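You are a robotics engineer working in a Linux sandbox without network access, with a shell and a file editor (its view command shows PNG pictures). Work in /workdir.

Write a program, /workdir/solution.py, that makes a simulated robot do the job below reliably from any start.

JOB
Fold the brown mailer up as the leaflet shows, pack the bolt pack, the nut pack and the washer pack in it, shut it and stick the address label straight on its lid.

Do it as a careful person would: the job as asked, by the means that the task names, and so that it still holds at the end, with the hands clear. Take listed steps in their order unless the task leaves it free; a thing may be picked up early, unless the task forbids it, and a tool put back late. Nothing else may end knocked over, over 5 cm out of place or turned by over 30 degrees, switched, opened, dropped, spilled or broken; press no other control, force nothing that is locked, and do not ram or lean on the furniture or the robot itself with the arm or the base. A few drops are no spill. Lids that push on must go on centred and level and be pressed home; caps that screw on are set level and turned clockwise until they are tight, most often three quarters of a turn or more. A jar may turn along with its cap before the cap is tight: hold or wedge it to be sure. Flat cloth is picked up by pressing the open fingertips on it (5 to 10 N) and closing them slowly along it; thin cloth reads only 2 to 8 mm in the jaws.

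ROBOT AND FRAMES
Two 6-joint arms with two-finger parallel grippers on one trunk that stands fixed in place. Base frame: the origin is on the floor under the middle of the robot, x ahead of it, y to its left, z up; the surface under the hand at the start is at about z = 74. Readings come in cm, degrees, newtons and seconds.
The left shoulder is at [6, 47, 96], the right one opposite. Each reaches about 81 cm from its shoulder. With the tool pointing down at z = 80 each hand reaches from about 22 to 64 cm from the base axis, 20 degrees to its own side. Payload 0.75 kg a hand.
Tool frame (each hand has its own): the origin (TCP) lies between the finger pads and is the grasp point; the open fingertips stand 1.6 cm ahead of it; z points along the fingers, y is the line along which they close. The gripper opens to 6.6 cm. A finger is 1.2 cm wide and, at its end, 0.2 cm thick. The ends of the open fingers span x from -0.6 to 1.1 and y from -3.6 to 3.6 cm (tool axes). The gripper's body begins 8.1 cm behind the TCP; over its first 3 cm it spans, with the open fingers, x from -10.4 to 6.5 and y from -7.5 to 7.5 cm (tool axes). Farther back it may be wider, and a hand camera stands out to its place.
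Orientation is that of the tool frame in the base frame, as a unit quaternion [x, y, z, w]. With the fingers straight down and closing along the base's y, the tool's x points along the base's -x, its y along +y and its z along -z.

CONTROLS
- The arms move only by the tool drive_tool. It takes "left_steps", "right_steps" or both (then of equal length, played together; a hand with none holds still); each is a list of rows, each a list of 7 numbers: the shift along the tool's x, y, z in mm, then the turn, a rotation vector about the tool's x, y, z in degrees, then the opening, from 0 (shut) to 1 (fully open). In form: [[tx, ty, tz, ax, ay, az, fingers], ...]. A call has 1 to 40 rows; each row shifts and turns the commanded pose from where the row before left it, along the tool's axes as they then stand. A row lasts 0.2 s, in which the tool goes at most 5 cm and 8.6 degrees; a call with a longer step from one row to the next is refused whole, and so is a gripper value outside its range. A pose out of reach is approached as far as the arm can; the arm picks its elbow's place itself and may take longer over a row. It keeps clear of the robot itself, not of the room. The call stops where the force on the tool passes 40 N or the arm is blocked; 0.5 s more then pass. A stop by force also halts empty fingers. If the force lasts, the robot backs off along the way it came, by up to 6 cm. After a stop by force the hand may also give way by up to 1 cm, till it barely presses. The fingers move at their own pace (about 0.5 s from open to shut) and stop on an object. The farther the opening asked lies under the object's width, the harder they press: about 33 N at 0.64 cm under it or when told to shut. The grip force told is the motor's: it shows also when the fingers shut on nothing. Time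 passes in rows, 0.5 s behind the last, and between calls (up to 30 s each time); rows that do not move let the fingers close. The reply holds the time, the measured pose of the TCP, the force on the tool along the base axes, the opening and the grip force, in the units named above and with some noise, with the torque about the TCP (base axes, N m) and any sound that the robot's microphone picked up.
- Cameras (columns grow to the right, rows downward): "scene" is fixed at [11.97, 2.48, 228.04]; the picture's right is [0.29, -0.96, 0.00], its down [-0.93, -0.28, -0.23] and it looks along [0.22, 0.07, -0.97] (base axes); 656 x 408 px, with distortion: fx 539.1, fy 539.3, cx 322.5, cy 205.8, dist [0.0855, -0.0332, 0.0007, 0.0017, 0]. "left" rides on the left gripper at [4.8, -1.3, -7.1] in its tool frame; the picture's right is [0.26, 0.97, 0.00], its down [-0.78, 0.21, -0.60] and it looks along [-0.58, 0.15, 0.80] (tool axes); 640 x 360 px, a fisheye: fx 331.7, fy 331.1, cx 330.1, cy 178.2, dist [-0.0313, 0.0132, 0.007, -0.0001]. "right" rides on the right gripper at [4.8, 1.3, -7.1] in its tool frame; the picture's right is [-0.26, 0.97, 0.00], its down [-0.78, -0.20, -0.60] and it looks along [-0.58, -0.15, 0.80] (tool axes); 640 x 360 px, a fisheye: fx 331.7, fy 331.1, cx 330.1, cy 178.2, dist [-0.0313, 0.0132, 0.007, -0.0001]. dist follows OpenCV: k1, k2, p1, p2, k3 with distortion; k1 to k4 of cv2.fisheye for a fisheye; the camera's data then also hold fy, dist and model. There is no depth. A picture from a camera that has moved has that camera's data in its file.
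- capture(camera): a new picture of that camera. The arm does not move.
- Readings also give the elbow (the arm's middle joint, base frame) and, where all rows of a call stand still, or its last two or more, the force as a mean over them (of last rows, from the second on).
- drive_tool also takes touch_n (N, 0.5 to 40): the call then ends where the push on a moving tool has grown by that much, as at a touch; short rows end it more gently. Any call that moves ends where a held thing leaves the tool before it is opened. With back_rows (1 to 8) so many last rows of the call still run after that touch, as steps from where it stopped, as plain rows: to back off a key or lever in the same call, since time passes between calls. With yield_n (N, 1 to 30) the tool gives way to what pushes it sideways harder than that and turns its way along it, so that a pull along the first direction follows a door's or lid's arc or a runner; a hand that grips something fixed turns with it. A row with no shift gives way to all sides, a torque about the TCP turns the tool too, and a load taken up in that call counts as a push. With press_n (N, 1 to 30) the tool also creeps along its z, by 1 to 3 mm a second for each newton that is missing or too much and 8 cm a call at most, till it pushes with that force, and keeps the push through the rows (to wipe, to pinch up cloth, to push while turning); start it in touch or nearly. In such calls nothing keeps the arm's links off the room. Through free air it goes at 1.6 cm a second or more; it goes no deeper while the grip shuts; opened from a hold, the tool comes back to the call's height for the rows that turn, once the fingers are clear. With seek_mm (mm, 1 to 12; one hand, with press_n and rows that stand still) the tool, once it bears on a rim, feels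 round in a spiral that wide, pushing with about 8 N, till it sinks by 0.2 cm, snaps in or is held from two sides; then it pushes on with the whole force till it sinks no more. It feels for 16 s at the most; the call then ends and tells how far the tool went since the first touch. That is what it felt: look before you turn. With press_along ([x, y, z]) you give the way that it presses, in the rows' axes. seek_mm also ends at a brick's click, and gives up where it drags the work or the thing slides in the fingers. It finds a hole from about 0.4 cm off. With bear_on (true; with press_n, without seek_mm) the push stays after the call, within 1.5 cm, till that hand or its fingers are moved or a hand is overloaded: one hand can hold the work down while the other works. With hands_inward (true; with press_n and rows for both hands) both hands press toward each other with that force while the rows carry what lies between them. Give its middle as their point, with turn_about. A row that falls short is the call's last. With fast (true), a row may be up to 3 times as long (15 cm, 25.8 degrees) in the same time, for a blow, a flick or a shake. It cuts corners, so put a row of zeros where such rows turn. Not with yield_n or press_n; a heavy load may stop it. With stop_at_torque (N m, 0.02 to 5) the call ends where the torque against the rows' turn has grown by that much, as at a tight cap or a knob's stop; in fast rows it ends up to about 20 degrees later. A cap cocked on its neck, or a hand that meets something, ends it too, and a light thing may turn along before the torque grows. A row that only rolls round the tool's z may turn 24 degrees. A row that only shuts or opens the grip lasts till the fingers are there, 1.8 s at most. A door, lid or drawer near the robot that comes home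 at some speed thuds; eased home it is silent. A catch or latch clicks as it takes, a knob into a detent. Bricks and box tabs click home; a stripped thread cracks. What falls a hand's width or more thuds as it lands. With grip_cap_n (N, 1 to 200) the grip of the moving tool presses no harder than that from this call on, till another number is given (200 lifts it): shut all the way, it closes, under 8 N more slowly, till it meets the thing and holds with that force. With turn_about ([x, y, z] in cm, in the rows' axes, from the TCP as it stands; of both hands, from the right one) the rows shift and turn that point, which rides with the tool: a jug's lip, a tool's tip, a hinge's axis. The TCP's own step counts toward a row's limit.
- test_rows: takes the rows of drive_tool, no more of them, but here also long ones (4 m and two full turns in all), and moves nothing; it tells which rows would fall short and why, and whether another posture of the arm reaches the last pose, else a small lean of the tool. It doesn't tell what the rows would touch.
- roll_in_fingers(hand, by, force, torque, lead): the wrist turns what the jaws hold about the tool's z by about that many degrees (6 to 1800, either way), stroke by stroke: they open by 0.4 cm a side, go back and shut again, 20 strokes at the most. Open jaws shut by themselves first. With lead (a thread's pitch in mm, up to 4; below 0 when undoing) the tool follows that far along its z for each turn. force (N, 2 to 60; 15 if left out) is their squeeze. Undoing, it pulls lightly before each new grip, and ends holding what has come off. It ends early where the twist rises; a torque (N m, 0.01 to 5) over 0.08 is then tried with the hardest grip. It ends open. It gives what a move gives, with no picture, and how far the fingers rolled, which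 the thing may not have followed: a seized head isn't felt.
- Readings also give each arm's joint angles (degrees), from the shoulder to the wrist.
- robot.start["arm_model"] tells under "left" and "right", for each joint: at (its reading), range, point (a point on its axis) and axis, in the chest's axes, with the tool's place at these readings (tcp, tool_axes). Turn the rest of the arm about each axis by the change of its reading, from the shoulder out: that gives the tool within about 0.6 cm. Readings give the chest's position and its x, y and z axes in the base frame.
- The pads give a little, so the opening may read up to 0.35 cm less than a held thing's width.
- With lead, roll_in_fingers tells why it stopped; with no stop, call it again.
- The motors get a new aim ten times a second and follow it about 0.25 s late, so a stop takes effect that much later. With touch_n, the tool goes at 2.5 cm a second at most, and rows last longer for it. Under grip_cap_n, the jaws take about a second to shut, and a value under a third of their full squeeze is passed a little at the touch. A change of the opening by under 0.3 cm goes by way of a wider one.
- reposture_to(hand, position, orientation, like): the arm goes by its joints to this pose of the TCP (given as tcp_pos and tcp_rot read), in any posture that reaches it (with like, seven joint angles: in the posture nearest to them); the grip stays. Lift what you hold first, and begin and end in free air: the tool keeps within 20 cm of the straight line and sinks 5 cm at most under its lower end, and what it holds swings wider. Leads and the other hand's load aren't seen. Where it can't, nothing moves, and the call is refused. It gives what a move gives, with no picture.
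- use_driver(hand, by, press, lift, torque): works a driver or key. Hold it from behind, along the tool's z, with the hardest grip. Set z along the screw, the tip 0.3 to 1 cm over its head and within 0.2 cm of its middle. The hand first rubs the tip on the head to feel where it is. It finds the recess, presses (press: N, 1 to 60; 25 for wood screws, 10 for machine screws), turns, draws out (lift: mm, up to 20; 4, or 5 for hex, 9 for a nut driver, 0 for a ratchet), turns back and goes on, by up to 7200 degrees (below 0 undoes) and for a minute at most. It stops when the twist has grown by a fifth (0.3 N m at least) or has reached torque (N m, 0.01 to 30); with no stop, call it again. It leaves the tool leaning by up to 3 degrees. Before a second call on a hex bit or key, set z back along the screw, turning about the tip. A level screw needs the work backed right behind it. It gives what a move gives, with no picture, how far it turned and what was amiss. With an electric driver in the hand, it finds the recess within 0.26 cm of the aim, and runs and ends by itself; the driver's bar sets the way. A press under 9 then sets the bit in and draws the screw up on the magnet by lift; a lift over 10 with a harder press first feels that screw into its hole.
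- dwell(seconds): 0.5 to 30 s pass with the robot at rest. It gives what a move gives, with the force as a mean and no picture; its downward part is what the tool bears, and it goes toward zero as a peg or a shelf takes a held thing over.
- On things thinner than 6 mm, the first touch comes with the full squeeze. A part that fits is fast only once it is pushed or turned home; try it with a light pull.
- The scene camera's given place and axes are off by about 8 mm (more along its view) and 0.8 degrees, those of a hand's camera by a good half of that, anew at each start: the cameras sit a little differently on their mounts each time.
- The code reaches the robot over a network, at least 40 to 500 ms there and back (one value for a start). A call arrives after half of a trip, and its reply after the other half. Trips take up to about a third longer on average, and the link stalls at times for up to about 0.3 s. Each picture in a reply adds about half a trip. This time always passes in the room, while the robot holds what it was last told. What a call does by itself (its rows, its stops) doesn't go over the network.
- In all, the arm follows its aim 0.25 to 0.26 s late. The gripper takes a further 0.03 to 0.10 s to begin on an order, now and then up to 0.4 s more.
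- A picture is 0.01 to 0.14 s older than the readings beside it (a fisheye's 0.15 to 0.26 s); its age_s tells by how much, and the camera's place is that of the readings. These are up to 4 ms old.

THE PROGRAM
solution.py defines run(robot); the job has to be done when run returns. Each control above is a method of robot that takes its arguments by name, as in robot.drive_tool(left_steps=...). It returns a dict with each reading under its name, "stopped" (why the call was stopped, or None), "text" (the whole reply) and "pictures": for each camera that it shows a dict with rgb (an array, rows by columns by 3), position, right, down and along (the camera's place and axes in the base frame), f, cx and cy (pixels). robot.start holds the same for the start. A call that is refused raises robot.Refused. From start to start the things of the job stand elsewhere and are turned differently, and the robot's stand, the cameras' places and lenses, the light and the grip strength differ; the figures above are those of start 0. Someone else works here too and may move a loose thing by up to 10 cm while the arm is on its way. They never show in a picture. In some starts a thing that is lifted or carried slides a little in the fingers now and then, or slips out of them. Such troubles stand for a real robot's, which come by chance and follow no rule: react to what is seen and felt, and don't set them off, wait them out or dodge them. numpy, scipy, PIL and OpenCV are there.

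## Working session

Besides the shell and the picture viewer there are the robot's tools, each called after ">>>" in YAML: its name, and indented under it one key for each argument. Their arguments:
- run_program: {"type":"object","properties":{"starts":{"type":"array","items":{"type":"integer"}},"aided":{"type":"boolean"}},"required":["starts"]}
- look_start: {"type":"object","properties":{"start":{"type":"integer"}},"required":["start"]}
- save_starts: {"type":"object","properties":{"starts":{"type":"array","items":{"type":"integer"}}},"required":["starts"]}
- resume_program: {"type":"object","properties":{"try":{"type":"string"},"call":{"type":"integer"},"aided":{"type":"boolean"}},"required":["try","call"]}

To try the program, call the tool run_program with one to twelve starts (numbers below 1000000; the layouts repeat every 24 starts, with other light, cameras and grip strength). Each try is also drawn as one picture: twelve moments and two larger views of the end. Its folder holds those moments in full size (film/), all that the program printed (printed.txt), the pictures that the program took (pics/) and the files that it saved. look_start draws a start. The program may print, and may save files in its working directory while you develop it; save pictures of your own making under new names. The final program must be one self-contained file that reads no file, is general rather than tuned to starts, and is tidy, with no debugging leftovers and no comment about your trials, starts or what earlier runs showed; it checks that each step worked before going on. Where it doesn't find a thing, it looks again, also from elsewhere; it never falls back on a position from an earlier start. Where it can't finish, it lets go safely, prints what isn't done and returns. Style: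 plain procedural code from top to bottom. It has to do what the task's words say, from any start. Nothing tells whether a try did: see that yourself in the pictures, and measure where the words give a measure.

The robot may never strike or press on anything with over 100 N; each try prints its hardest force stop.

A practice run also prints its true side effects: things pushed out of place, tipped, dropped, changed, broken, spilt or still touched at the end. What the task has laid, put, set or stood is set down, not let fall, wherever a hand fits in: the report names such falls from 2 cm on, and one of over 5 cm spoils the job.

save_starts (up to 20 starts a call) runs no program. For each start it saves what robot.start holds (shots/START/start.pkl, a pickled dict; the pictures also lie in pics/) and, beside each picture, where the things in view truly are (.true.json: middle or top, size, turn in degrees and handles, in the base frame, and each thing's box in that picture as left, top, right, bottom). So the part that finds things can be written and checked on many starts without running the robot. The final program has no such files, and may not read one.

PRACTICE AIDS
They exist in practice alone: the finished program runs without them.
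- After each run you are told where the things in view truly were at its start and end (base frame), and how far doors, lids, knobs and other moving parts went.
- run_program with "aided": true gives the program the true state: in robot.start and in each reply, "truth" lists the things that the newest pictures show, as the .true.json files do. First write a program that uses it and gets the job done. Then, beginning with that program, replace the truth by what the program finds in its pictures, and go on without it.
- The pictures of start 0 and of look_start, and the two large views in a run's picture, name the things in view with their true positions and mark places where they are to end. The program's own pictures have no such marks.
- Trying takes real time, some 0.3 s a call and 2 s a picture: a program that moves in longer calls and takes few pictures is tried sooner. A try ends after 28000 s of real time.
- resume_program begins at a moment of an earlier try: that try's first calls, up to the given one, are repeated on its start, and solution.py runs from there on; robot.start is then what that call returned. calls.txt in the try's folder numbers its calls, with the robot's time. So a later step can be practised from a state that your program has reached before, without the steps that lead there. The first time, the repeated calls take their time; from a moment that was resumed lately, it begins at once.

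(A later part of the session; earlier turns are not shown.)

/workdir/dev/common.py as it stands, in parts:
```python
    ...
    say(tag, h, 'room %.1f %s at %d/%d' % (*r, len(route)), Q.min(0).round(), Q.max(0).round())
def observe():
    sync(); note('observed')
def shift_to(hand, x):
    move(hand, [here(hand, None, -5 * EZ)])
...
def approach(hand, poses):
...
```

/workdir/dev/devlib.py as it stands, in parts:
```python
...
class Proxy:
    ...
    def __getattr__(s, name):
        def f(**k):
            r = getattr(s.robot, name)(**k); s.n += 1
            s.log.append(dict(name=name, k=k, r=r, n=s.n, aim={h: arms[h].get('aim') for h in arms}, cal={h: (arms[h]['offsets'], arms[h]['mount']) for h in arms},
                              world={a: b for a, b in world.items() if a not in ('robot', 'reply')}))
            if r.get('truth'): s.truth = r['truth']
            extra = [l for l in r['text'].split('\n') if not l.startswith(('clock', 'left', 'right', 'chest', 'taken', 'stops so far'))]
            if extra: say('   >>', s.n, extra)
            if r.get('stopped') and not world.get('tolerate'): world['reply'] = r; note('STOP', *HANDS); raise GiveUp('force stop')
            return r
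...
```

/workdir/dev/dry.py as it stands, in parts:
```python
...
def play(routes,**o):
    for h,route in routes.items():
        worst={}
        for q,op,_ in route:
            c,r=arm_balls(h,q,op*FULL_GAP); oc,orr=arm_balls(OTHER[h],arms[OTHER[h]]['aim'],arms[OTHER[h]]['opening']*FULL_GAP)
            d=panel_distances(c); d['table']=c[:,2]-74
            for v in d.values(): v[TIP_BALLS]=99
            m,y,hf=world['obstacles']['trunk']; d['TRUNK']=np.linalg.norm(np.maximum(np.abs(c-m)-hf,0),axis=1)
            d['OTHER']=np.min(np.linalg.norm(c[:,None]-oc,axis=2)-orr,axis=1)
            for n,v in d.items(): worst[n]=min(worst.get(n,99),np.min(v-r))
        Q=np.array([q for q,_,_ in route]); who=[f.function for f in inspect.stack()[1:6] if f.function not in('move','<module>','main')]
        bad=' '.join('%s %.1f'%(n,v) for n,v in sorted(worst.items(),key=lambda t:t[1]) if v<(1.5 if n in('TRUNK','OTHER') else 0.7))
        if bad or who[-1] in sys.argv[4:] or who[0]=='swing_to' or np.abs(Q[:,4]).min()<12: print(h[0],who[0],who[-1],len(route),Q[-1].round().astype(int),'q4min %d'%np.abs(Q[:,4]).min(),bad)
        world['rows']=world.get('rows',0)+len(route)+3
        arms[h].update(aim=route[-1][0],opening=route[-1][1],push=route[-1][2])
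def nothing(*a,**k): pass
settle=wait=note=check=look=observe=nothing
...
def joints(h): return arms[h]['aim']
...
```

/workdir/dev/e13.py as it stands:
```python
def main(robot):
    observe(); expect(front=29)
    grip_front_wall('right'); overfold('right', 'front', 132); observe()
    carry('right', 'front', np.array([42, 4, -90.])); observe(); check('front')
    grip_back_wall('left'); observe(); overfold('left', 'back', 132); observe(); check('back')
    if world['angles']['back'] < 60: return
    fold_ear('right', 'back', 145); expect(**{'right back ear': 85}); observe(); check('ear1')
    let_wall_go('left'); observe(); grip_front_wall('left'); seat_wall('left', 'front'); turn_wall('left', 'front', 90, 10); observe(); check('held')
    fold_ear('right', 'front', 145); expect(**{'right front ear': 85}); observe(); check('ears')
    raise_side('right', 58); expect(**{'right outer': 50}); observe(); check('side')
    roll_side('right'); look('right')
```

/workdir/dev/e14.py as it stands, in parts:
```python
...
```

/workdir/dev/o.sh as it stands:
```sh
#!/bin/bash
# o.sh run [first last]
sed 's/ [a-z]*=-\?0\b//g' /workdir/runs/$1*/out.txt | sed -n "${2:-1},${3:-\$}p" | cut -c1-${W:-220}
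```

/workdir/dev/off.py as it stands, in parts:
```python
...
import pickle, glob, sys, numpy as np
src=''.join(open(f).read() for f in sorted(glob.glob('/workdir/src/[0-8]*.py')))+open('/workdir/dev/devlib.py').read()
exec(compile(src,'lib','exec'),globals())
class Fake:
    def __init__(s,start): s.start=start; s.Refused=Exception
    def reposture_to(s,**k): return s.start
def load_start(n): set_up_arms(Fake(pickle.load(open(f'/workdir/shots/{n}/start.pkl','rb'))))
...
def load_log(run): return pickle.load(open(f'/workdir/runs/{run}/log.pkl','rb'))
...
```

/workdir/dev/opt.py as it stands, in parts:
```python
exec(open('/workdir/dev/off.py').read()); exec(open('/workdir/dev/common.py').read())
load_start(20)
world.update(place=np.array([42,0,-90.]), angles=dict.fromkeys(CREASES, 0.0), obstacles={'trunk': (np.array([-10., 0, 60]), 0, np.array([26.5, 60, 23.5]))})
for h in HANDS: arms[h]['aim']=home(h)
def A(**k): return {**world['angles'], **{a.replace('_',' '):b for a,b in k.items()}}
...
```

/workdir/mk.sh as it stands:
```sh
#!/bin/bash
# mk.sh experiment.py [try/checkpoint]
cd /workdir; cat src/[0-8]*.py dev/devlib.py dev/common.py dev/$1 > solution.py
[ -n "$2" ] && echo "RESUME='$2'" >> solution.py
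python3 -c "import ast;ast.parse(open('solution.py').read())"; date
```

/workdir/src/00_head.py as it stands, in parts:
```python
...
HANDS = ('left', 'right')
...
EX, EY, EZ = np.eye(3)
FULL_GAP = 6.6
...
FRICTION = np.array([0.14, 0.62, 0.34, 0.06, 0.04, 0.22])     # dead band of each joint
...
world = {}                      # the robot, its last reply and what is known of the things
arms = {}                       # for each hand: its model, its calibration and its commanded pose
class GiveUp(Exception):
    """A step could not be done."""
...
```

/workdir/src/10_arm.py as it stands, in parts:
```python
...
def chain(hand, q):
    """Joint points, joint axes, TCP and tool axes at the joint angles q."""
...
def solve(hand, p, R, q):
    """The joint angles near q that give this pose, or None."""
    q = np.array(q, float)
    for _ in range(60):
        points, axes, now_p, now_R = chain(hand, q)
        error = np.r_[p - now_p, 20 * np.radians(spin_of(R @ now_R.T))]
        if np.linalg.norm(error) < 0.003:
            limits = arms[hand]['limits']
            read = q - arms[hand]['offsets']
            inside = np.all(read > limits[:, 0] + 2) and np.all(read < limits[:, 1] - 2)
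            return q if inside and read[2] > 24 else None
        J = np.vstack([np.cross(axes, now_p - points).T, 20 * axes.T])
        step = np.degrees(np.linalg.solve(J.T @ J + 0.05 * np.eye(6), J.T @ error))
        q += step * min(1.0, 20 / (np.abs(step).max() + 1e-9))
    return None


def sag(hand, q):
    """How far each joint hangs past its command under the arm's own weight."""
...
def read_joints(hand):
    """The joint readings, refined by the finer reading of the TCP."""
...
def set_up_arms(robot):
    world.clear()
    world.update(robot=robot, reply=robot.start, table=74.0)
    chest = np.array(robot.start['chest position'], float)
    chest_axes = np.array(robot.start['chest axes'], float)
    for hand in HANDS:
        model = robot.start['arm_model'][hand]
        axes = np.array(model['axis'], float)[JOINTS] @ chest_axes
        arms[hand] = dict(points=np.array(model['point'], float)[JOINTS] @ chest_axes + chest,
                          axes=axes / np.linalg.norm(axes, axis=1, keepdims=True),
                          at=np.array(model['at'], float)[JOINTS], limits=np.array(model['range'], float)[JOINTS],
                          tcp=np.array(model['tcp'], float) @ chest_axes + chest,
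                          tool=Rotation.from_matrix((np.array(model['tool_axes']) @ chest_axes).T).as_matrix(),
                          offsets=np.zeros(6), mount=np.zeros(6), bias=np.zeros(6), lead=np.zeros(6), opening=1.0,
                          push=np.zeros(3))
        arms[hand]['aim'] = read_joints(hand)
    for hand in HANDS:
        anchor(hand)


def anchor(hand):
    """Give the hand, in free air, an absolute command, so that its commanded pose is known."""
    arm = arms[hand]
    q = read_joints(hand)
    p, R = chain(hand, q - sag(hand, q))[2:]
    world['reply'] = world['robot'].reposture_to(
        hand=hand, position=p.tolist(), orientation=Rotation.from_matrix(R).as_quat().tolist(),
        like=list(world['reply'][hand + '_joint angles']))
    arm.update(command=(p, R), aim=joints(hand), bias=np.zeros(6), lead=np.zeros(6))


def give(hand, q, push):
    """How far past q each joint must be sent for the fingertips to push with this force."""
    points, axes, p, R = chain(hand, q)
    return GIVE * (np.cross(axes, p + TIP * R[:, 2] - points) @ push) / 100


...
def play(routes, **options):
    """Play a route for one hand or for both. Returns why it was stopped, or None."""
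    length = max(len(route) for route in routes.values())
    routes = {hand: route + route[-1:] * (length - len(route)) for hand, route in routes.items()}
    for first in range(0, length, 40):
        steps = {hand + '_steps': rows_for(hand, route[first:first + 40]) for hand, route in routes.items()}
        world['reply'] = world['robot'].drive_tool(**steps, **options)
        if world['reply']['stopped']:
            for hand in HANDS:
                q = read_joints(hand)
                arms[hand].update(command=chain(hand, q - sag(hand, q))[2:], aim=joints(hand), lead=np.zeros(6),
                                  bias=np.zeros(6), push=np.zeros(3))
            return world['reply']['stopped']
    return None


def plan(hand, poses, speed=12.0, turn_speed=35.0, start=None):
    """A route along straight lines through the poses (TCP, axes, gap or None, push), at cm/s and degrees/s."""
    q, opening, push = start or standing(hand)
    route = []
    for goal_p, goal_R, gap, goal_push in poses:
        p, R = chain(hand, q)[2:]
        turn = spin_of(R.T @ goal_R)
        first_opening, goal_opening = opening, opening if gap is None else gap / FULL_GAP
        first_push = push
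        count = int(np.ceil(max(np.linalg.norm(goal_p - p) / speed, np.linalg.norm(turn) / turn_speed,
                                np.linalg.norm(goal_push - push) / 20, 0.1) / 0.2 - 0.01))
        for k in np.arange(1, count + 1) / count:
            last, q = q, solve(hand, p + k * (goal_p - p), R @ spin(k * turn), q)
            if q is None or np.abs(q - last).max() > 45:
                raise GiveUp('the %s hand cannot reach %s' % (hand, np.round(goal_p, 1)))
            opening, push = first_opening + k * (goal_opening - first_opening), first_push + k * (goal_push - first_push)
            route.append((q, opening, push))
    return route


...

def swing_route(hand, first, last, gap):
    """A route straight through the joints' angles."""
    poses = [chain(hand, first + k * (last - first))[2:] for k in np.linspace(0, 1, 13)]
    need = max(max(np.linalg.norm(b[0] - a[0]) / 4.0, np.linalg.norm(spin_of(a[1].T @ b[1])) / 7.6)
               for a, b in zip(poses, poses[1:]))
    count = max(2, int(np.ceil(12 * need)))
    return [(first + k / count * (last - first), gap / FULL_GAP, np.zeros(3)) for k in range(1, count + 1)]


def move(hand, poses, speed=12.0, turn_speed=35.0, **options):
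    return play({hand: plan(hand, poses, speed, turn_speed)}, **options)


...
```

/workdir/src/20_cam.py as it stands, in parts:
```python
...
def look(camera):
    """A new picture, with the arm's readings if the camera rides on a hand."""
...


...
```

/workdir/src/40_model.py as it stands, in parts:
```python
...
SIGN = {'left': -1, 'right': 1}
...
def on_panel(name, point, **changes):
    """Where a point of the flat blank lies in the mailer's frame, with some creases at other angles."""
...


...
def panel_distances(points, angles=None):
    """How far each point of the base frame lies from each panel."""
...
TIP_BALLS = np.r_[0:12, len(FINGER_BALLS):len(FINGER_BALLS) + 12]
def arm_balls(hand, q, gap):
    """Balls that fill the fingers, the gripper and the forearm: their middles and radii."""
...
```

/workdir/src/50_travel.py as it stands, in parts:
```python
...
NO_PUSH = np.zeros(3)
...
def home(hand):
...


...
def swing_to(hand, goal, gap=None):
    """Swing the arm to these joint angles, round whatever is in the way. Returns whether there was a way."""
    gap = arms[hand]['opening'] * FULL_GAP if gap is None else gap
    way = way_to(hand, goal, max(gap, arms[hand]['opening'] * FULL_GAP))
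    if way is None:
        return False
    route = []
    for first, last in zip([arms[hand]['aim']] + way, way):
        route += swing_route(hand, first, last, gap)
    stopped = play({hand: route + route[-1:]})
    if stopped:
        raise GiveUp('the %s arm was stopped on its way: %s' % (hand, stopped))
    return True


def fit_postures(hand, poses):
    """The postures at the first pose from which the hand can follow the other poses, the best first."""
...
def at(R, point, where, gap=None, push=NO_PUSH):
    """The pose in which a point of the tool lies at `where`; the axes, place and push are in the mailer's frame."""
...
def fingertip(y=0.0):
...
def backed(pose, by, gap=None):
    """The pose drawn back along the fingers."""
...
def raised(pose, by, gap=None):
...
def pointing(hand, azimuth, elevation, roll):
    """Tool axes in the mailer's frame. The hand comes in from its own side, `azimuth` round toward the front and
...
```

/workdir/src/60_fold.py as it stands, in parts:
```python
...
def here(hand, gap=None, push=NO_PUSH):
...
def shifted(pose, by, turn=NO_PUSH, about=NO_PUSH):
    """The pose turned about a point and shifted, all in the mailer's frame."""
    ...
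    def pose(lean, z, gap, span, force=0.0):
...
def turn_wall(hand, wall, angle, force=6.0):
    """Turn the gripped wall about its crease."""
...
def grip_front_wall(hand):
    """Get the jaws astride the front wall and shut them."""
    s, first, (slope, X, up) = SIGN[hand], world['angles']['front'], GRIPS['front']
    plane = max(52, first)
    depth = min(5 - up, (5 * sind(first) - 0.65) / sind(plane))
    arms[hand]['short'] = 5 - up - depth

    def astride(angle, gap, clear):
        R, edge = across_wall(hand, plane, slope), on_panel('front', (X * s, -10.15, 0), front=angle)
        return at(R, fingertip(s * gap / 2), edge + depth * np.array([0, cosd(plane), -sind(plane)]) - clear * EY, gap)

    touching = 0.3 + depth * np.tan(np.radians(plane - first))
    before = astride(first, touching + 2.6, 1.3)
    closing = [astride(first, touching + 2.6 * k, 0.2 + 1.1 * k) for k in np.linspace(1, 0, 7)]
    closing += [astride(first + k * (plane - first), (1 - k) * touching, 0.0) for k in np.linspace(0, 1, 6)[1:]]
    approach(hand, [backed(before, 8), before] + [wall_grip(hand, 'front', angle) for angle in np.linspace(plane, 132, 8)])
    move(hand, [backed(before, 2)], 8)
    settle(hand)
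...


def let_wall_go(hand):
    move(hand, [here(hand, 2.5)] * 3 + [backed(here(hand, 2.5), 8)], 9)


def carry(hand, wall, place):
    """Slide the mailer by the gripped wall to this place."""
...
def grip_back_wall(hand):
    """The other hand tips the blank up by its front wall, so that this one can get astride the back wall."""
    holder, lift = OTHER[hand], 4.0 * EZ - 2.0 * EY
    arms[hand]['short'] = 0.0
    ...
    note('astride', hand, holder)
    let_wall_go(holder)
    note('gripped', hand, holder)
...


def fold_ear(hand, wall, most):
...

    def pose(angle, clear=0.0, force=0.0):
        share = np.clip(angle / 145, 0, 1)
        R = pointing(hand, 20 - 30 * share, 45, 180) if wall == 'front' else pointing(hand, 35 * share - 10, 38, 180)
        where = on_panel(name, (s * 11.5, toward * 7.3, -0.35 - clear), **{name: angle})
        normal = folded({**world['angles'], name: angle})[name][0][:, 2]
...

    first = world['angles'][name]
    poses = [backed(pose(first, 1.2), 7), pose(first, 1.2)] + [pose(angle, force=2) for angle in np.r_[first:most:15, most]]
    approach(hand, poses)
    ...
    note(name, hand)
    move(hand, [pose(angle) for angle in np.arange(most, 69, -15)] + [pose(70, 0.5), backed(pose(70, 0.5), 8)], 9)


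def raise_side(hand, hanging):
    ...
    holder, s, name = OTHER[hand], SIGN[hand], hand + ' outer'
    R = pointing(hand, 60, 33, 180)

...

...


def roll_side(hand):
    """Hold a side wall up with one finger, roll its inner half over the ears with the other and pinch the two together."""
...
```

```bash
cd /workdir && cat > /tmp/t.py <<'E'
exec(open('/workdir/dev/off.py').read())
import re
for run in sorted(os.listdir('runs'))[-13:]:
    try: L=load_log(run)
    except Exception: continue
    for l in L:
        for line in l['r']['text'].split('\n'):
            if re.match('(left|right) (?!joints allow)',line): print(run,l['n'],line[:200], l['r'][line.split()[0]+'_joint angles'])
print(L[-1]['r'].keys())
E
python3 /tmp/t.py
```

```text
016_start20 54 right hand out of reach, approached as far as the arm can: row 21 (row 21: the arm would meet the robot's body; short by 2.0 cm and 3.0 degrees) [76.9, 36.1, 0.0, 97.8, -57.7, 55.0, 27.6]
017_start20 53 right hand out of reach, approached as far as the arm can: row 21 (row 21: the arm would meet the robot's body; short by 2.5 cm and 4.0 degrees) [76.8, 36.8, 0.0, 98.1, -58.5, 54.2, 28.7]
018_start20 54 right hand out of reach, approached as far as the arm can: row 21 (row 21: the arm would meet the robot's body; short by 2.0 cm and 3.0 degrees) [77.0, 36.2, 0.0, 97.7, -58.1, 55.1, 27.9]
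026_start20 61 right hand out of reach, approached as far as the arm can: row 8 (row 8: the arm would meet the robot's body; short by 1.7 cm and 0.0 degrees) [67.5, 29.8, 0.0, 130.6, 20.3, -48.0, -69.8]
026_start20 91 right hand out of reach, approached as far as the arm can: row 7 (row 7: the arm can't take that pose from this posture; short by 0.3 cm and 5.0 degrees) [47.2, 28.7, 0.0, 117.1, 56.4, 0.4, -62.5]
dict_keys(['stopped', 'text', 'clock', 'left_tcp_pos', 'left_tcp_rot', 'left_ft_force', 'left_moment', 'left_finger_gap', 'left_gripper_force', 'left_joint angles', 'left_elbow', 'right_tcp_pos', 'right_tcp_rot', 'right_ft_force', 'right_moment', 'right_finger_gap', 'right_gripper_force', 'right_joint angles', 'right_elbow', "right joints allow a turn about the tool's z of", 'chest position', 'chest axes', 'stops so far', 'stopped in row 4 (right hand)', 'truth', 'pictures'])
```

```bash
cd /workdir && python3 - <<'E'
s=open('src/10_arm.py').read()
a=s.index("def anchor(hand):"); b=s.index("def give(")
s=s[:a]+'''def reposture(hand, q):
    """Swing the arm straight through its joints' angles to q. This also makes its commanded pose known."""
    arm = arms[hand]
    lead = np.clip(12 * (q - joints(hand)) * FRICTION, -FRICTION, FRICTION)
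    command = q - arm['offsets'] + lead - sag(hand, q)
    p, R = chain(hand, command)[2:]
    world['reply'] = world['robot'].reposture_to(hand=hand, position=p.tolist(), orientation=Rotation.from_matrix(R).as_quat().tolist(),
                                                 like=np.insert(command, 2, 0.0).tolist())
    arm.update(command=(p, R), aim=q, bias=np.zeros(6), lead=lead, push=np.zeros(3))
    return take_stock()


def take_stock():
    """After a move that was cut short, guess the commanded poses from the readings. Returns what cut it short."""
    reply = world['reply']
    short = [hand for hand in HANDS if reply['stopped'] or hand + ' hand out of reach' in reply['text']]
    for hand in short:
        q = read_joints(hand)
        arms[hand].update(command=chain(hand, q - sag(hand, q))[2:], aim=joints(hand), lead=np.zeros(6), bias=np.zeros(6),
                          push=np.zeros(3))
    return reply['stopped'] or ('the %s hand fell short' % short[0] if short else None)


'''+s[b:]
s=s.replace("        anchor(hand)\n","        reposture(hand, joints(hand))\n")
a=s.index("        if world['reply']['stopped']:\n            for hand in HANDS:"); b=s.index("    return None\n\n\ndef plan")
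s=s[:a]+"""        trouble = take_stock()
        if trouble:
            return trouble
"""+s[b:]
a=s.index("def swing_route"); b=s.index("def move(")
s=s[:a]+s[b:]
open('src/10_arm.py','w').write(s)
s=open('src/50_travel.py').read()
a=s.index("    route = []\n    for first, last in zip([arms[hand]['aim']] + way, way):"); b=s.index("    return True\n")
s=s[:a]+"""    if abs(gap - arms[hand]['opening'] * FULL_GAP) > 0.01:
        play({hand: [(arms[hand]['aim'], gap / FULL_GAP, NO_PUSH)]})
    for q in way:
        stopped = reposture(hand, q)
        if stopped:
            raise GiveUp('the %s arm was stopped on its way: %s' % (hand, stopped))
"""+s[b:]
open('src/50_travel.py','w').write(s)
s=open('src/60_fold.py').read()
s=s.replace("4.0 * EZ - 2.0 * EY","4.0 * EZ - 1.0 * EY + 2.0 * SIGN[hand] * EX")
s=s.replace("def let_wall_go(hand):\n    move(hand, [here(hand, 2.5)] * 3 + [backed(here(hand, 2.5), 8)], 9)","def let_wall_go(hand):\n    clear = backed(here(hand, 2.5), 5)\n    move(hand, [here(hand, 2.5)] * 3 + [clear, raised(clear, 2)], 9)")
s=s.replace("pointing(hand, 60, 33, 180)","pointing(hand, 45, 34, 180)")
open('src/60_fold.py','w').write(s)
s=open('dev/devlib.py').read()
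s=s.replace("if not l.startswith(('clock',","if 'out of reach' in l or not l.startswith(('clock',")
open('dev/devlib.py','w').write(s)
s=open('dev/dry.py').read()
s=s.replace("def nothing(","def reposture(h,q):\n    play({h:[(arms[h]['aim']+k*(q-arms[h]['aim']),arms[h]['opening'],NO_PUSH) for k in np.linspace(0,1,8)]})\ndef nothing(").replace("not in('move',","not in('reposture','move',").replace("v<(1.5 if n in('TRUNK','OTHER')","v<(3.2 if n in('TRUNK',) else 1.5 if n in('OTHER',)").replace("or np.abs(Q[:,4]).min()<12","or (np.abs(Q[:,4]).min()<12 and who[0]!='swing_to')").replace("or who[0]=='swing_to' or","or")
open('dev/dry.py','w').write(s)
E
grep -n "def reposture_to" dev/off.py; sed -i "s/def reposture_to(s,\*\*k): return s.start/def reposture_to(s,**k): return dict(s.start,stopped=None,text='')/" dev/off.py
python3 dev/dry.py e13.py 41 | grep -v "front -\?0\.. *$" ; ./mk.sh e14.py 025_start20/front
```

```text
7:    def reposture_to(s,**k): return s.start
r swing_to grip_front_wall 8 [ 57  26 138  -5 -42 -45] q4min 5 TRUNK 2.3
r grip_front_wall grip_front_wall 4 [ 58  36 125  -4 -39 -45] q4min 39 TRUNK 2.9
r grip_front_wall grip_front_wall 17 [ 56  39 120  -7 -37 -44] q4min 36 front -0.6 right front ear 0.3
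r turn_wall overfold 10 [ 45  38 107 -80 -29  42] q4min 25 front -0.8 right front ear 0.3
r turn_wall overfold 11 [  35   57   76 -111  -68  103] q4min 29 front -0.7 right front ear 0.3
r turn_wall overfold 13 [ 46  37 109 -74 -28  35] q4min 27 front -0.8 right front ear 0.3
r grip_back_wall grip_back_wall 7 [ 66  41 112  17 -41 -71] q4min 19 front -0.3 right front ear 0.7 TRUNK 2.8
r let_wall_go grip_back_wall 8 [ 67  30 124  19 -42 -72] q4min 40 TRUNK 2.7
r swing_to grip_back_wall 8 [25 -5 95  0 85  0] q4min 5 TRUNK 3.2
l turn_wall overfold 8 [  24   48   90 -103  -52   59] q4min 51 left wing -0.9 left back ear -0.8 back -0.0 lid 0.6
l turn_wall overfold 11 [ 31  44 114 -43 -48 -32] q4min 41 left wing -0.9 left back ear -0.8 back -0.0 left front ear 0.3 left inner 0.4 lid 0.6 left top 0.7
l turn_wall overfold 13 [  24   49   87 -105  -54   63] q4min 41 left wing -0.9 left back ear -0.8 back -0.0 left front ear 0.3 left inner 0.4 lid 0.6 left top 0.7
l let_wall_go let_wall_go 9 [  19   41   92 -110  -58   66] q4min 53 left wing -0.1
  pose 0 [(array([ 44,  20, 139, 148,  35, 156]), (np.float64(3.437172241480841), 'front')), (array([ 44,  20, 139, -32, -35, -24]), (np.float64(3.4371702511217683), 'front'))]
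  pose 1 [(array([ 48,  34, 124, 154,  34, 154]), (np.float64(1.1258418623373314), 'front')), (array([ 48,  34, 124, -26, -34, -26]), (np.float64(1.1258338381138262), 'front'))]
  pose 2 [(array([ 48,  35, 123, 154,  35, 153]), (np.float64(-0.1500088227507201), 'front')), (array([ 48,  35, 123, -26, -35, -27]), (np.float64(-0.15000069589386192), 'front'))]
  pose 3 [(array([ 44,  34, 120, -48, -30,  -1]), (np.float64(-0.7210379032729954), 'front'))]
  pose 4 [(array([  41,   35,  115,  108,   31, -153]), (np.float64(-0.15297134792097422), 'front')), (array([ 41,  35, 115, -72, -31,  27]), (np.float64(-0.1529745524937165), 'front'))]
  fit [array([ 43.85,  19.63, 138.55, -31.95, -34.98, -23.95])]
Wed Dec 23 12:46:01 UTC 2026Traceback (most recent call last):
  File "/workdir/dev/dry.py", line 30, in <module>
    main(None); print('time',world['rows']*.2)
    ~~~~^^^^^^
  File "<string>", line 8, in main
  File "lib", line 889, in grip_front_wall
  File "<string>", line 61, in approach
  File "lib", line 729, in approach
GiveUp: the left hand finds no way to [32.  13.6 82.8]
```

```bash
cd /workdir && python3 - <<'E'
s=open('src/60_fold.py').read()
s=s.replace("def let_wall_go(hand):\n    clear = backed(here(hand, 2.5), 5)","def let_wall_go(hand, by=9.0):\n    clear = backed(here(hand, 2.5), by)").replace("let_wall_go(holder)","let_wall_go(holder, 4.5)")
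s=s.replace("approach(hand, [backed(before, 8), before]","approach(hand, [raised(backed(before, 4), 4), before]")
open('src/60_fold.py','w').write(s)
E
python3 dev/dry.py e13.py 42 | grep -v "front -\?0\.. *$" | tail -n +10; ./mk.sh e14.py 025_start20/front
```

```text
l turn_wall overfold 13 [  24   49   87 -105  -54   63] q4min 41 left wing -0.9 left back ear -0.8 back -0.0 left front ear 0.3 left inner 0.4 lid 0.6 left top 0.7
l let_wall_go let_wall_go 11 [  15   37   94 -113  -62   67] q4min 53 left wing -0.1
l turn_wall seat_wall 8 [ 40  36 112 -80 -33  38] q4min 29 front -0.8 left front ear 0.3
l turn_wall turn_wall 2 [ 39  37 109 -89 -36  48] q4min 32 front -0.3 left front ear 0.5
r fold_ear fold_ear 12 [  40   45   89   67   41 -112] q4min 21 right wing 0.6 right front ear 0.6
r fold_ear fold_ear 12 [  32   25  115   78   35 -118] q4min 30 right wing 0.6
r raise_side raise_side 4 [ 57  36 131  14 -43  -4] q4min 37 TRUNK 2.8
l turn_wall raise_side 11 [ 49  36 124 -23 -36 -31] q4min 29 front -0.9 left front ear 0.3
l turn_wall raise_side 11 [ 38  37 108 -91 -37  52] q4min 29 front -0.8 left front ear 0.3
r roll_side roll_side 4 [ 31  41 103  94  46 -48] q4min 46 right inner -0.9
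r roll_side roll_side 4 [ 35  41 100  92  43 -41] q4min 43 right inner -0.4 right top 0.4
r roll_side roll_side 4 [ 40  38  96  73  32 -22] q4min 31 right inner -1.1 right top 0.2
r roll_side roll_side 6 [48 38 88 18 29 31] q4min 26 right inner -0.9 right top 0.5
r roll_side roll_side 1 [ 55  48  73 -17  51  65] q4min 51 right front ear 0.6
r roll_side roll_side 5 [ 55  48  73 -17  51  65] q4min 51 right front ear 0.2
r roll_side roll_side 9 [ 55  41  71 -15  60  62] q4min 51 right top 0.7 right outer 0.7
time 122.0
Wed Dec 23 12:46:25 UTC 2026
```

>>> resume_program:
  try: "025_start20"
  call: 56
  aided: true

```text
start 20: the program ran to its end; ended at 140 s after 14 calls; force stops 1, the hardest at 43 N; side effects: sp label feed is still touched; sp box back is still touched; sp box left back ear is still touched; picture: runs/027_start20/film.png
truly, at the start (base frame, cm): brown mailer middle [40.9, -0.7, 74.1], turned -88.0 degrees; bolt pack middle [57.6, 14.9, 75.0], turned 19.0 degrees; brown mailer inside top [41.3, -0.7, 74.3], turned -88.0 degrees; nut pack middle [45.2, 23.0, 74.9], turned 88.0 degrees; washer pack middle [64.6, 41.4, 74.9], turned 117.0 degrees; address label middle [50.4, -29.4, 81.5], turned -93.0 degrees; brown mailer right front ear middle [33.7, -11.4, 74.1], turned to -0.0 degrees (shut 90.0, open 0.0); brown mailer front wall middle [33.3, -0.9, 74.1], turned to 0.0 degrees (shut 90.0, open 0.0); brown mailer left front ear middle [33.1, 9.5, 74.1], turned to -0.0 degrees (shut 90.0, open 0.0); brown mailer right outer wall middle [41.2, -11.8, 74.1], turned to -0.0 degrees (shut 90.0, open 0.0); brown mailer left inner wall middle [40.4, 16.0, 74.1], turned to 0.0 degrees (shut 90.0, open 0.0); brown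 mailer left wall top middle [40.5, 13.2, 74.1], turned to -0.0 degrees (shut 90.0, open 0.0); brown mailer right wall top middle [41.3, -14.6, 74.1], turned to -0.0 degrees (shut 90.0, open 0.0); brown mailer left outer wall middle [40.6, 10.4, 74.1], turned to -0.0 degrees (shut 90.0, open 0.0); brown mailer right inner wall middle [41.3, -17.4, 74.1], turned to 0.0 degrees (shut 90.0, open 0.0); brown mailer right back ear middle [48.7, -11.0, 74.1], turned to 0.0 degrees (shut 90.0, open 0.0)
truly, at the end (base frame, cm): brown mailer middle [43.0, 2.4, 74.4], turned -93.0 degrees; bolt pack middle [57.7, 18.6, 75.0], turned -1.0 degrees; brown mailer inside top [43.4, 2.4, 74.5], turned -93.0 degrees; nut pack middle [45.3, 27.0, 74.9], turned 91.0 degrees; washer pack middle [64.6, 41.4, 74.9], turned 117.0 degrees; address label middle [50.4, -29.4, 81.5], turned -93.0 degrees; brown mailer left back ear middle [48.9, 12.7, 76.4], turned to 0.3 degrees (shut 90.0, open 0.0); brown mailer left lid wing middle [49.9, 11.6, 84.1], turned to 0.1 degrees (shut 90.0, open 0.0); brown mailer left outer wall middle [43.5, 13.5, 74.2], turned to 1.6 degrees (shut 90.0, open 0.0); brown mailer left wall top middle [43.6, 16.3, 74.2], turned to -0.1 degrees (shut 90.0, open 0.0); brown mailer back wall middle [48.5, 2.2, 76.9], turned to 82.7 degrees (shut 90.0, open 0.0); brown mailer right lid wing middle [49.0, -6.8, 84.6], turned to 0.7 degrees (shut 90.0, open 0.0); brown mailer right back ear middle [47.9, -8.2, 77.0], turned to 0.4 degrees (shut 90.0, open 0.0); brown mailer left inner wall middle [43.8, 19.1, 74.2], turned to 0.1 degrees (shut 90.0, open 0.0); brown mailer lid middle [49.5, 2.4, 84.3], turned to -0.7 degrees (shut 90.0, open 0.0); brown mailer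 left front ear middle [37.5, 13.2, 76.3], turned to -0.2 degrees (shut 90.0, open 0.0)
truly, parts that move: brown mailer right front ear turns from 90 (shut) to 0 (open) degrees: -0 at the start, -0.1 to -0 on the way, -0.1 at the end; brown mailer front wall turns from 90 (shut) to 0 (open) degrees: 0 at the start, 0 to 81.3 on the way, 69.7 at the end; brown mailer left front ear turns from 90 (shut) to 0 (open) degrees: -0 at the start, -0.2 to -0 on the way, -0.2 at the end; brown mailer right outer wall turns from 90 (shut) to 0 (open) degrees: -0 at the start, -0 to 0.6 on the way, 0.2 at the end; brown mailer left inner wall turns from 90 (shut) to 0 (open) degrees: 0 at the start, -0.1 to 0.5 on the way, 0.1 at the end; brown mailer left wall top turns from 90 (shut) to 0 (open) degrees: -0 at the start, -0.2 to -0 on the way, -0.1 at the end; brown mailer right wall top turns from 90 (shut) to 0 (open) degrees: -0 at the start, -0 to -0 on the way, -0 at the end; brown mailer left outer wall turns from 90 (shut) to 0 (open) degrees: -0 at the start, -0.8 to 1.6 on the way, 1.6 at the end
.py", line 1019, in f
    if r.get('stopped') and not world.get('tolerate'): world['reply'] = r; note('STOP', *HANDS); raise GiveUp('force stop')
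                                                                                                 ^^^^^^^^^^^^^^^^^^^^^^^^^^
<run_path>.GiveUp: force stop
```

```bash
cd /workdir && dev/o.sh 027
```

```text
58 t111 tipped r lag[0.04 0.08 0.2 ] F[1.7, 1.6, 2.7] g0.19 | ([41.2, 6.1, 78.7], -90.0, 4) fw=41 lbe=1 low=-1 row=1
60 t115 astride l lag[ 0.13 -0.05  0.57] F[-13.5, 5.0, 5.4] g0.30 r lag[ 0.1  -0.22 -0.17] F[0.7, 1.0, 1.5] g0.19 | ([41.4, 5.2, 79.0], -94.0, 13) fw=50 bw=23 l=-1 lbe=2 low=-1
61 t118 gripped l lag[ 0.1  -0.13  0.53] F[-11.4, 4.8, 4.5] g0.22 r lag[ 0.01 -0.09  0.25] F[2.8, 5.2, -7.1] g2.51 | ([42.3, 4.9, 76.9], -92.0, 32) fw=70 bw=8 l=-1
63 t122 observed  | ([42.4, 3.1, 74.4], -93.0, 2) fw=70 bw=56 l=-1
64 t125 seat l lag[ 0.1   0.36 -0.09] F[8.0, -2.0, -0.5] g0.24 | ([42.7, 2.9, 74.1], -95.0, 0) fw=70 bw=84 l=-1 lbe=2
66 t132 set l lag[0.43 0.48 0.17] F[1.7, 2.1, 14.3] g0.22 | ([42.8, 2.8, 74.3], -94.0, 1) fw=70 bw=131 l=-1
67 t135 back l lag[ 0.06  0.31 -0.05] F[-8.4, 4.3, 10.2] g0.22 | ([42.9, 2.5, 74.4], -93.0, 2) fw=70 bw=83 l=-1 lbe=1 low=2
67 t135 observed  | ([42.9, 2.5, 74.4], -93.0, 2) fw=70 bw=83 l=-1 lbe=1 low=2
CHECK back call 67 t 135.3
   >> 70 ['stopped in row 5 (right hand): the force on the tool passed its limit at 43 N (the readings are from after the stop); the commanded pose is now the measured one']
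70 t140 STOP l lag[ 0.1   0.28 -0.05] F[-0.1, 1.3, 1.1] g0.22 r lag[ 2.23 -4.21  4.32] F[9.8, 4.3, -2.1] g0.00 | ([43.0, 2.4, 74.4], -93.0, 2) bw=83 l=-1 low=2 rlw=1
Traceback (most recent call last):
  File "solution.py", line 1053, in run
    try: main(px)
         ~~~~^^^^
  File "solution.py", line 1126, in main
    fold_ear('right', 'back', 145); expect(**{'right back ear': 85}); observe(); check('ear1')
    ~~~~~~~~^^^^^^^^^^^^^^^^^^^^^^
  File "solution.py", line 946, in fold_ear
    move(hand, poses[1:2], 8)
    ~~~~^^^^^^^^^^^^^^^^^^^^^
  File "solution.py", line 252, in move
    return play({hand: plan(hand, poses, speed, turn_speed)}, **options)
  File "solution.py", line 220, in play
    world['reply'] = world['robot'].drive_tool(**steps, **options)
                     ~~~~~~~~~~~~~~~~~~~~~~~~~^^^^^^^^^^^^^^^^^^^^
  File "solution.py", line 1019, in f
    if r.get('stopped') and not world.get('tolerate'): world['reply'] = r; note('STOP', *HANDS); raise GiveUp('force stop')
                                                                                                 ^^^^^^^^^^^^^^^^^^^^^^^^^^
<run_path>.GiveUp: force stop
```

```bash
cd /workdir && cat > /tmp/t.py <<'E'
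exec(open('/workdir/dev/opt.py').read())
import itertools
world['place']=np.array([43,4,-90.])
world['obstacles']['feeder']=(np.array([45,-32,77.75]),0,np.array([20,10,3.75]))
def trial(hand,wall,el0,el1,az0,az1,roll,done):
    name,s,toward='%s %s ear'%(hand,wall),SIGN[hand],-1 if wall=='front' else 1
    poses=[];sets=[]
    for a in (0,30,60,90,120,148):
        k=a/148
        ang={**world['angles'],'front':85,'back':82,**done,name:a}
        R=pointing(hand,az0+k*(az1-az0),el0+k*(el1-el0),roll)
        world['angles'],old=ang,world['angles']
        poses.append(at(R,fingertip(),on_panel(name,(s*11.6,toward*7.3,-0.35-(1.2 if a==0 else 0))),0.0)); world['angles']=old
        sets.append([ang])
    qs=fit_postures(hand,poses)
    if not qs: return None
    q=qs[0]; worst=(99,''); q4=99;q2=999
    for p,a in zip(poses,sets):
        q=solve(hand,*p[:2],q)
        if q is None: return None
        c,r=arm_balls(hand,q,0); d=panel_distances(c,a[0]); d.pop(name); d['table']=c[:,2]-74
        for n,(m,y,hf) in world['obstacles'].items(): d[n]=np.linalg.norm(np.maximum(np.abs(c-m)-hf,0),axis=1)-(2.5 if n=='trunk' else 0)
        for v in d.values(): v[TIP_BALLS]=99
        worst=min(worst,min((round(float(np.min(v-r)),1),n) for n,v in d.items())); q4=min(q4,abs(q[4])); q2=min(q2,q[2])
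    return worst,int(q4),int(q2)
for wall,done,azs in (('back',{},itertools.product((-10,10,25),(10,30,50))),('front',{'right back ear':85},itertools.product((0,20,40),(-10,10,30)))):
    out=[]
    for (az0,az1),(el0,el1),roll in itertools.product(azs,((45,45),(55,55),(55,45),(65,65),(75,75)),(180,150,-150,-90)):
        r=trial('right',wall,el0,el1,az0,az1,roll,done)
        if r and r[1]>=15: out.append((r,el0,el1,az0,az1,roll))
    for o in sorted(out,reverse=True)[:12]: print(wall,o)
E
time python3 /tmp/t.py
```

```text
back (((0.7, 'right wing'), 29, 84), 45, 45, 10, 10, -90)
back (((0.7, 'right wing'), 29, 68), 45, 45, -10, 10, -90)
back (((0.7, 'right wing'), 21, 84), 45, 45, 25, 10, -90)
back (((0.3, 'right wing'), 29, 84), 45, 45, 10, 10, -150)
back (((0.3, 'right wing'), 29, 79), 55, 45, 10, 10, -150)
back (((0.3, 'right wing'), 29, 68), 45, 45, -10, 10, -150)
back (((0.3, 'right wing'), 29, 65), 55, 45, -10, 10, -150)
back (((0.3, 'right wing'), 22, 84), 55, 45, 25, 10, -150)
back (((0.3, 'right wing'), 21, 84), 45, 45, 25, 10, -150)
back (((0.3, 'right wing'), 19, 79), 55, 55, 10, 30, 180)
back (((0.3, 'right wing'), 19, 66), 55, 55, -10, 30, 180)
back (((0.3, 'right wing'), 17, 84), 55, 55, 25, 30, 180)
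front (((1.0, 'front'), 34, 68), 75, 75, 20, -10, 180)
front (((1.0, 'front'), 32, 68), 75, 75, 40, -10, 180)
front (((1.0, 'front'), 20, 76), 65, 65, 20, -10, 180)
front (((1.0, 'front'), 16, 76), 65, 65, 40, -10, 180)
front (((0.9, 'right wing'), 39, 68), 75, 75, 0, -10, 180)
front (((0.9, 'front'), 39, 68), 75, 75, 0, -10, -150)
front (((0.9, 'front'), 34, 68), 75, 75, 20, -10, -150)
front (((0.9, 'front'), 33, 87), 45, 45, 0, -10, -150)
front (((0.9, 'front'), 32, 68), 75, 75, 40, -10, -150)
front (((0.9, 'front'), 30, 76), 65, 65, 0, -10, -150)
front (((0.9, 'front'), 28, 87), 55, 45, 0, -10, -150)
front (((0.9, 'front'), 28, 82), 55, 55, 0, -10, -150)
real	0m12.630s
user	0m12.488s
sys	0m0.212s
```

```bash
cd /workdir && python3 - <<'E'
s=open('src/60_fold.py').read()
s=s.replace("R = pointing(hand, 20 - 30 * share, 45, 180) if wall == 'front' else pointing(hand, 35 * share - 10, 38, 180)","R = pointing(hand, 20 - 30 * share, 60, 180) if wall == 'front' else pointing(hand, 10, 47, -100)")
s=s.replace("poses = [backed(pose(first, 1.2), 7), pose(first, 1.2)]","poses = [raised(shifted(pose(first, 1.2), (s * EX + toward * EY) * 2), 4), pose(first, 1.2)]").replace("(s * 11.5, toward * 7.3","(s * 11.7, toward * 7.3")
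s=s.replace("[pose(70, 0.5), backed(pose(70, 0.5), 8)], 9)","[pose(70, 0.5), backed(pose(70, 0.5), 4), raised(backed(pose(70, 0.5), 7), 3)], 9)")
open('src/60_fold.py','w').write(s)
s=open('dev/common.py').read()
s=s.replace("def observe():\n","def observe():\n    world['obstacles']['feeder'] = (np.array([54.9, -29.7, 77.75]), -93, np.array([6, 6.5, 3.75]))\n")
open('dev/common.py','w').write(s)
s=open('dev/opt.py').read()
s=s.replace("for h in HANDS: arms[h]['aim']=home(h)","world['obstacles']['feeder']=(np.array([45,-30,77.75]),0,np.array([20,8,3.75]))\nfor h in HANDS: arms[h]['aim']=home(h)")
open('dev/opt.py','w').write(s)
s=open('dev/dry.py').read()
s=s.replace("            d['OTHER']","            m,y,hf=world['obstacles']['feeder']; d['FEEDER']=np.linalg.norm(np.maximum(np.abs(c-m)-hf,0),axis=1)\n            d['OTHER']").replace("in('OTHER',)","in('OTHER','FEEDER')")
open('dev/dry.py','w').write(s)
s=open('dev/e14.py').read().split('\n')
open('dev/e15.py','w').write('\n'.join([s[0],"    observe(); carry('left', 'back', np.array([43.5, 5, -90.])); turn_wall('left', 'back', 88, 10); observe()"]+s[3:]))
E
sed -i 's/\[42, 4, -90.\]/[43, 5, -90.]/' dev/e13.py; python3 dev/dry.py e13.py 42 | grep -v "front -\?0\.. *$" | grep -e FEED -e ear.fold -e time -e Error; ./mk.sh e15.py 027_start20/back
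```

```text
r swing_to fold_ear 8 [ 28  45  81  56  40 -12] q4min 39 FEEDER 1.3
r fold_ear fold_ear 4 [ 32  48  82  63  35 -18] q4min 34 FEEDER 1.1
r fold_ear fold_ear 12 [ 40  48  82  62  30 -11] q4min 28 right wing 0.6
r fold_ear fold_ear 14 [ 32  28 101  61  36 -15] q4min 28 right wing 0.6
r fold_ear fold_ear 12 [ 45  47  77  36  44 -79] q4min 16 right wing 0.5
r fold_ear fold_ear 14 [ 40  25  98  33  40 -68] q4min 30 right wing 0.6
r raise_side raise_side 4 [ 56  36 128  14 -41  -5] q4min 35 FEEDER 1.0
r raise_side raise_side 4 [ 50  38 122   7 -36  -3] q4min 36 FEEDER 1.0
r raise_side raise_side 3 [ 51  37 120   9 -34  -4] q4min 33 FEEDER 1.5
r raise_side raise_side 9 [ 53  23 136  11 -35  -5] q4min 27 FEEDER 1.4
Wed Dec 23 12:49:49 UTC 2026Traceback (most recent call last):
  File "/workdir/dev/dry.py", line 31, in <module>
    main(None); print('time',world['rows']*.2)
    ~~~~^^^^^^
  File "<string>", line 11, in main
  File "lib", line 992, in roll_side
  File "<string>", line 62, in approach
  File "lib", line 729, in approach
GiveUp: the right hand finds no way to [ 42.7 -16.1  82.2]
```

>>> resume_program:
  try: "027_start20"
  call: 67
  aided: true

```text
start 20: the program ran to its end; ended at 210 s after 35 calls; force stops 0; side effects: sp box front is still touched; picture: runs/028_start20/film.png
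truly, at the start (base frame, cm): brown mailer middle [40.9, -0.7, 74.1], turned -88.0 degrees; bolt pack middle [57.6, 14.9, 75.0], turned 19.0 degrees; brown mailer inside top [41.3, -0.7, 74.3], turned -88.0 degrees; nut pack middle [45.2, 23.0, 74.9], turned 88.0 degrees; washer pack middle [64.6, 41.4, 74.9], turned 117.0 degrees; address label middle [50.4, -29.4, 81.5], turned -93.0 degrees; brown mailer right front ear middle [33.7, -11.4, 74.1], turned to -0.0 degrees (shut 90.0, open 0.0); brown mailer front wall middle [33.3, -0.9, 74.1], turned to 0.0 degrees (shut 90.0, open 0.0); brown mailer left front ear middle [33.1, 9.5, 74.1], turned to -0.0 degrees (shut 90.0, open 0.0); brown mailer right outer wall middle [41.2, -11.8, 74.1], turned to -0.0 degrees (shut 90.0, open 0.0); brown mailer left inner wall middle [40.4, 16.0, 74.1], turned to 0.0 degrees (shut 90.0, open 0.0); brown mailer left wall top middle [40.5, 13.2, 74.1], turned to -0.0 degrees (shut 90.0, open 0.0); brown mailer right wall top middle [41.3, -14.6, 74.1], turned to -0.0 degrees (shut 90.0, open 0.0); brown mailer left outer wall middle [40.6, 10.4, 74.1], turned to -0.0 degrees (shut 90.0, open 0.0); brown mailer right inner wall middle [41.3, -17.4, 74.1], turned to 0.0 degrees (shut 90.0, open 0.0); brown mailer right back ear middle [48.7, -11.0, 74.1], turned to 0.0 degrees (shut 90.0, open 0.0)
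truly, at the end (base frame, cm): brown mailer middle [44.1, 4.3, 74.1], turned -86.0 degrees; bolt pack middle [57.7, 18.6, 75.0], turned -1.0 degrees; brown mailer inside top [44.5, 4.3, 74.3], turned -86.0 degrees; nut pack middle [45.3, 27.0, 74.9], turned 91.0 degrees; washer pack middle [64.6, 41.4, 74.9], turned 117.0 degrees; address label middle [50.4, -29.4, 81.5], turned -93.0 degrees; brown mailer front wall middle [39.0, 3.9, 76.6], turned to 90.2 degrees (shut 90.0, open 0.0); brown mailer left front ear middle [38.1, 14.3, 76.5], turned to -0.2 degrees (shut 90.0, open 0.0); brown mailer left outer wall middle [43.2, 15.3, 74.2], turned to 1.1 degrees (shut 90.0, open 0.0); brown mailer right inner wall middle [45.2, -9.7, 80.2], turned to -0.0 degrees (shut 90.0, open 0.0); brown mailer back wall middle [50.1, 4.7, 76.5], turned to 68.8 degrees (shut 90.0, open 0.0); brown mailer right front ear middle [41.8, -4.2, 76.5], turned to 89.2 degrees (shut 90.0, open 0.0); brown mailer left wall top middle [43.0, 18.2, 74.2], turned to -0.1 degrees (shut 90.0, open 0.0); brown mailer right wall top middle [45.0, -7.9, 78.1], turned to 0.8 degrees (shut 90.0, open 0.0); brown mailer left back ear middle [49.3, 15.2, 76.4], turned to -0.3 degrees (shut 90.0, open 0.0); brown mailer right outer wall middle [44.9, -6.0, 76.0], turned to 47.9 degrees (shut 90.0, open 0.0)
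truly, parts that move: brown mailer right front ear turns from 90 (shut) to 0 (open) degrees: -0 at the start, -0.1 to 154.1 on the way, 89.2 at the end; brown mailer front wall turns from 90 (shut) to 0 (open) degrees: 0 at the start, 0 to 90.4 on the way, 90.2 at the end; brown mailer left front ear turns from 90 (shut) to 0 (open) degrees: -0 at the start, -0.2 to -0 on the way, -0.2 at the end; brown mailer right outer wall turns from 90 (shut) to 0 (open) degrees: -0 at the start, -2 to 88.2 on the way, 47.9 at the end; brown mailer left inner wall turns from 90 (shut) to 0 (open) degrees: 0 at the start, -0.1 to 0.5 on the way, 0.1 at the end; brown mailer left wall top turns from 90 (shut) to 0 (open) degrees: -0 at the start, -0.2 to -0 on the way, -0.1 at the end; brown mailer right wall top turns from 90 (shut) to 0 (open) degrees: -0 at the start, -0 to 1 on the way, 0.8 at the end; brown mailer left outer wall turns from 90 (shut) to 0 (open) degrees: -0 at the start, -0.8 to 1.6 on the way, 1.1 at the end
olution.py", line 1118, in approach
    try: _approach(hand, poses)
         ~~~~~~~~~^^^^^^^^^^^^^
  File "solution.py", line 729, in approach
    raise GiveUp('the %s hand finds no way to %s' % (hand, np.round(poses[0][0], 1)))
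<run_path>.GiveUp: the right hand finds no way to [ 45.9 -16.8  82. ]
```

```bash
cd /workdir && dev/o.sh 028
```

```text
67 t135 observed  | ([42.9, 2.5, 74.4], -93.0, 2) fw=70 bw=83 l=-1 lbe=1 low=2
69 t139 observed  | ([43.2, 4.1, 74.3], -90.0, 1) fw=70 bw=89 l=-1 low=2
75 t152 right back ear r lag[ 0.14 -0.13  0.23] F[-7.3, -6.7, 2.9] g0.00 | ([43.2, 4.1, 74.3], -90.0, 1) bw=89 l=-1 low=1 rbe=149 rlw=1
76 t155 observed  | ([43.2, 4.2, 74.2], -90.0, 1) bw=89 l=-1 low=1 rlw=1
CHECK ear1 call 76 t 155.0
77 t158 observed  | ([43.0, 3.9, 74.1], -89.0, 0) rbe=86 rlw=1
84 t169 gripped l lag[-0.02 -0.17  0.07] F[0.5, -0.9, 1.4] g0.19 | ([43.2, 3.9, 74.1], -89.0, 0) fw=69 bw=72 low=1 rbe=86 rlw=1
85 t171 seat l lag[-0.29 -0.29 -0.02] F[-6.1, 3.9, 8.5] g0.19 | ([43.2, 3.9, 74.1], -89.0, 0) fw=83 bw=72 low=1 rbe=86 rlw=1
86 t172 observed  | ([43.2, 3.9, 74.1], -89.0, 0) fw=88 bw=72 low=1 rbe=86 rlw=1
CHECK held call 86 t 172.2
91 t184 right front ear r lag[-0.38  0.57  0.13] F[-5.7, -7.0, 2.6] g0.00 | ([43.3, 3.8, 74.1], -89.0, 0) fw=89 bw=72 low=1 rfe=154 rbe=86
92 t187 observed  | ([43.3, 3.8, 74.1], -89.0, 0) fw=89 bw=72 low=1 rfe=89 rbe=86 rlw=1
CHECK ears call 92 t 186.9
96 t195 lifted l lag[ 0.08 -0.12 -0.08] F[3.9, -4.7, -7.1] g0.19 | ([43.6, 3.9, 78.5], -89.0, 1) fw=56 bw=70 low=1 rfe=89 rbe=86
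99 t201 lowered l lag[ 0.04  0.01 -0.06] F[-7.5, 4.3, 12.9] g0.24 r lag[-0.67  0.4  -0.09] F[-2.6, -1.7, -8.7] g0.00 | ([44.0, 4.3, 74.1], -85.0, 0) fw=90 bw=69 low=1 rfe=89 rbe=86 row=41 rwt=1
101 t208 raised r lag[-0.11  0.09  0.1 ] F[-1.4, -5.3, 2.7] g0.00 | ([44.1, 4.3, 74.1], -85.0, 0) fw=90 bw=69 low=1 rfe=89 rbe=89 row=88 rwt=1
102 t210 observed  | ([44.1, 4.3, 74.1], -86.0, 0) fw=90 bw=69 low=1 rfe=89 row=48 rwt=1
CHECK side call 102 t 210.4
  pose 0 [(array([ 18,  39, 100,  77,  58, -42]), (np.float64(-0.289228335108485), 'feeder')), (array([  18,   39,  100, -103,  -58,  138]), (np.float64(-0.2892342894241078), 'feeder'))]
  pose 1 [(array([ 26,  48,  93,  84,  52, -43]), (np.float64(0.6017503335679121), 'right inner')), (array([ 26,  48,  93, -96, -52, 137]), (np.float64(0.60175083293217), 'right inner'))]
  pose 2 [(array([ 29,  46,  91,  83,  51, -39]), (np.float64(-0.3617942297250609), 'right top')), (array([ 29,  46,  91, -97, -51, 141]), (np.float64(-0.3617946877600442), 'right top'))]
  pose 3 [(array([ 32,  46,  88,  81,  48, -33]), (np.float64(-0.651305543238631), 'right inner')), (array([ 32,  46,  88, -99, -48, 147]), (np.float64(-0.6513068213691883), 'right inner'))]
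  pose 4 [(array([ 37,  43,  86,  64,  39, -17]), (np.float64(-0.9369488613940324), 'right inner')), (array([  37,   43,   86, -116,  -39,  163]), (np.float64(-0.9369437989160871), 'right inner'))]
  fit [array([ 17.92,  39.38, 100.02,  77.09,  57.56, -42.34])]
Traceback (most recent call last):
  File "solution.py", line 1053, in run
    try: main(px)
         ~~~~^^^^
  File "solution.py", line 1130, in main
    roll_side('right'); look('right')
    ~~~~~~~~~^^^^^^^^^
  File "solution.py", line 992, in roll_side
    approach(hand, [backed(first, 8), first] + steps)
    ~~~~~~~~^^^^^^^^^^^^^^^^^^^^^^^^^^^^^^^^^^^^^^^^^
  File "solution.py", line 1118, in approach
    try: _approach(hand, poses)
         ~~~~~~~~~^^^^^^^^^^^^^
  File "solution.py", line 729, in approach
    raise GiveUp('the %s hand finds no way to %s' % (hand, np.round(poses[0][0], 1)))
<run_path>.GiveUp: the right hand finds no way to [ 45.9 -16.8  82. ]
```

```bash
cd /workdir && python3 - <<'E'
s=open('src/60_fold.py').read()
s=s.replace("""    approach(hand, [backed(first, 8), first] + steps)
    move(hand, [first], 7)
""","""    beside = shifted(first, -8.5 * EY + 0.5 * EZ)
    approach(hand, [raised(beside, 4), beside, first] + steps)
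    move(hand, [beside, first], 7)
""")
open('src/60_fold.py','w').write(s)
E
cat > dev/e16.py <<'E'
def main(robot):
    roll_side('right'); observe(); look('right'); look('left')
E
./mk.sh e16.py 028_start20/side
```

```text
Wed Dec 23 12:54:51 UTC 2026
```

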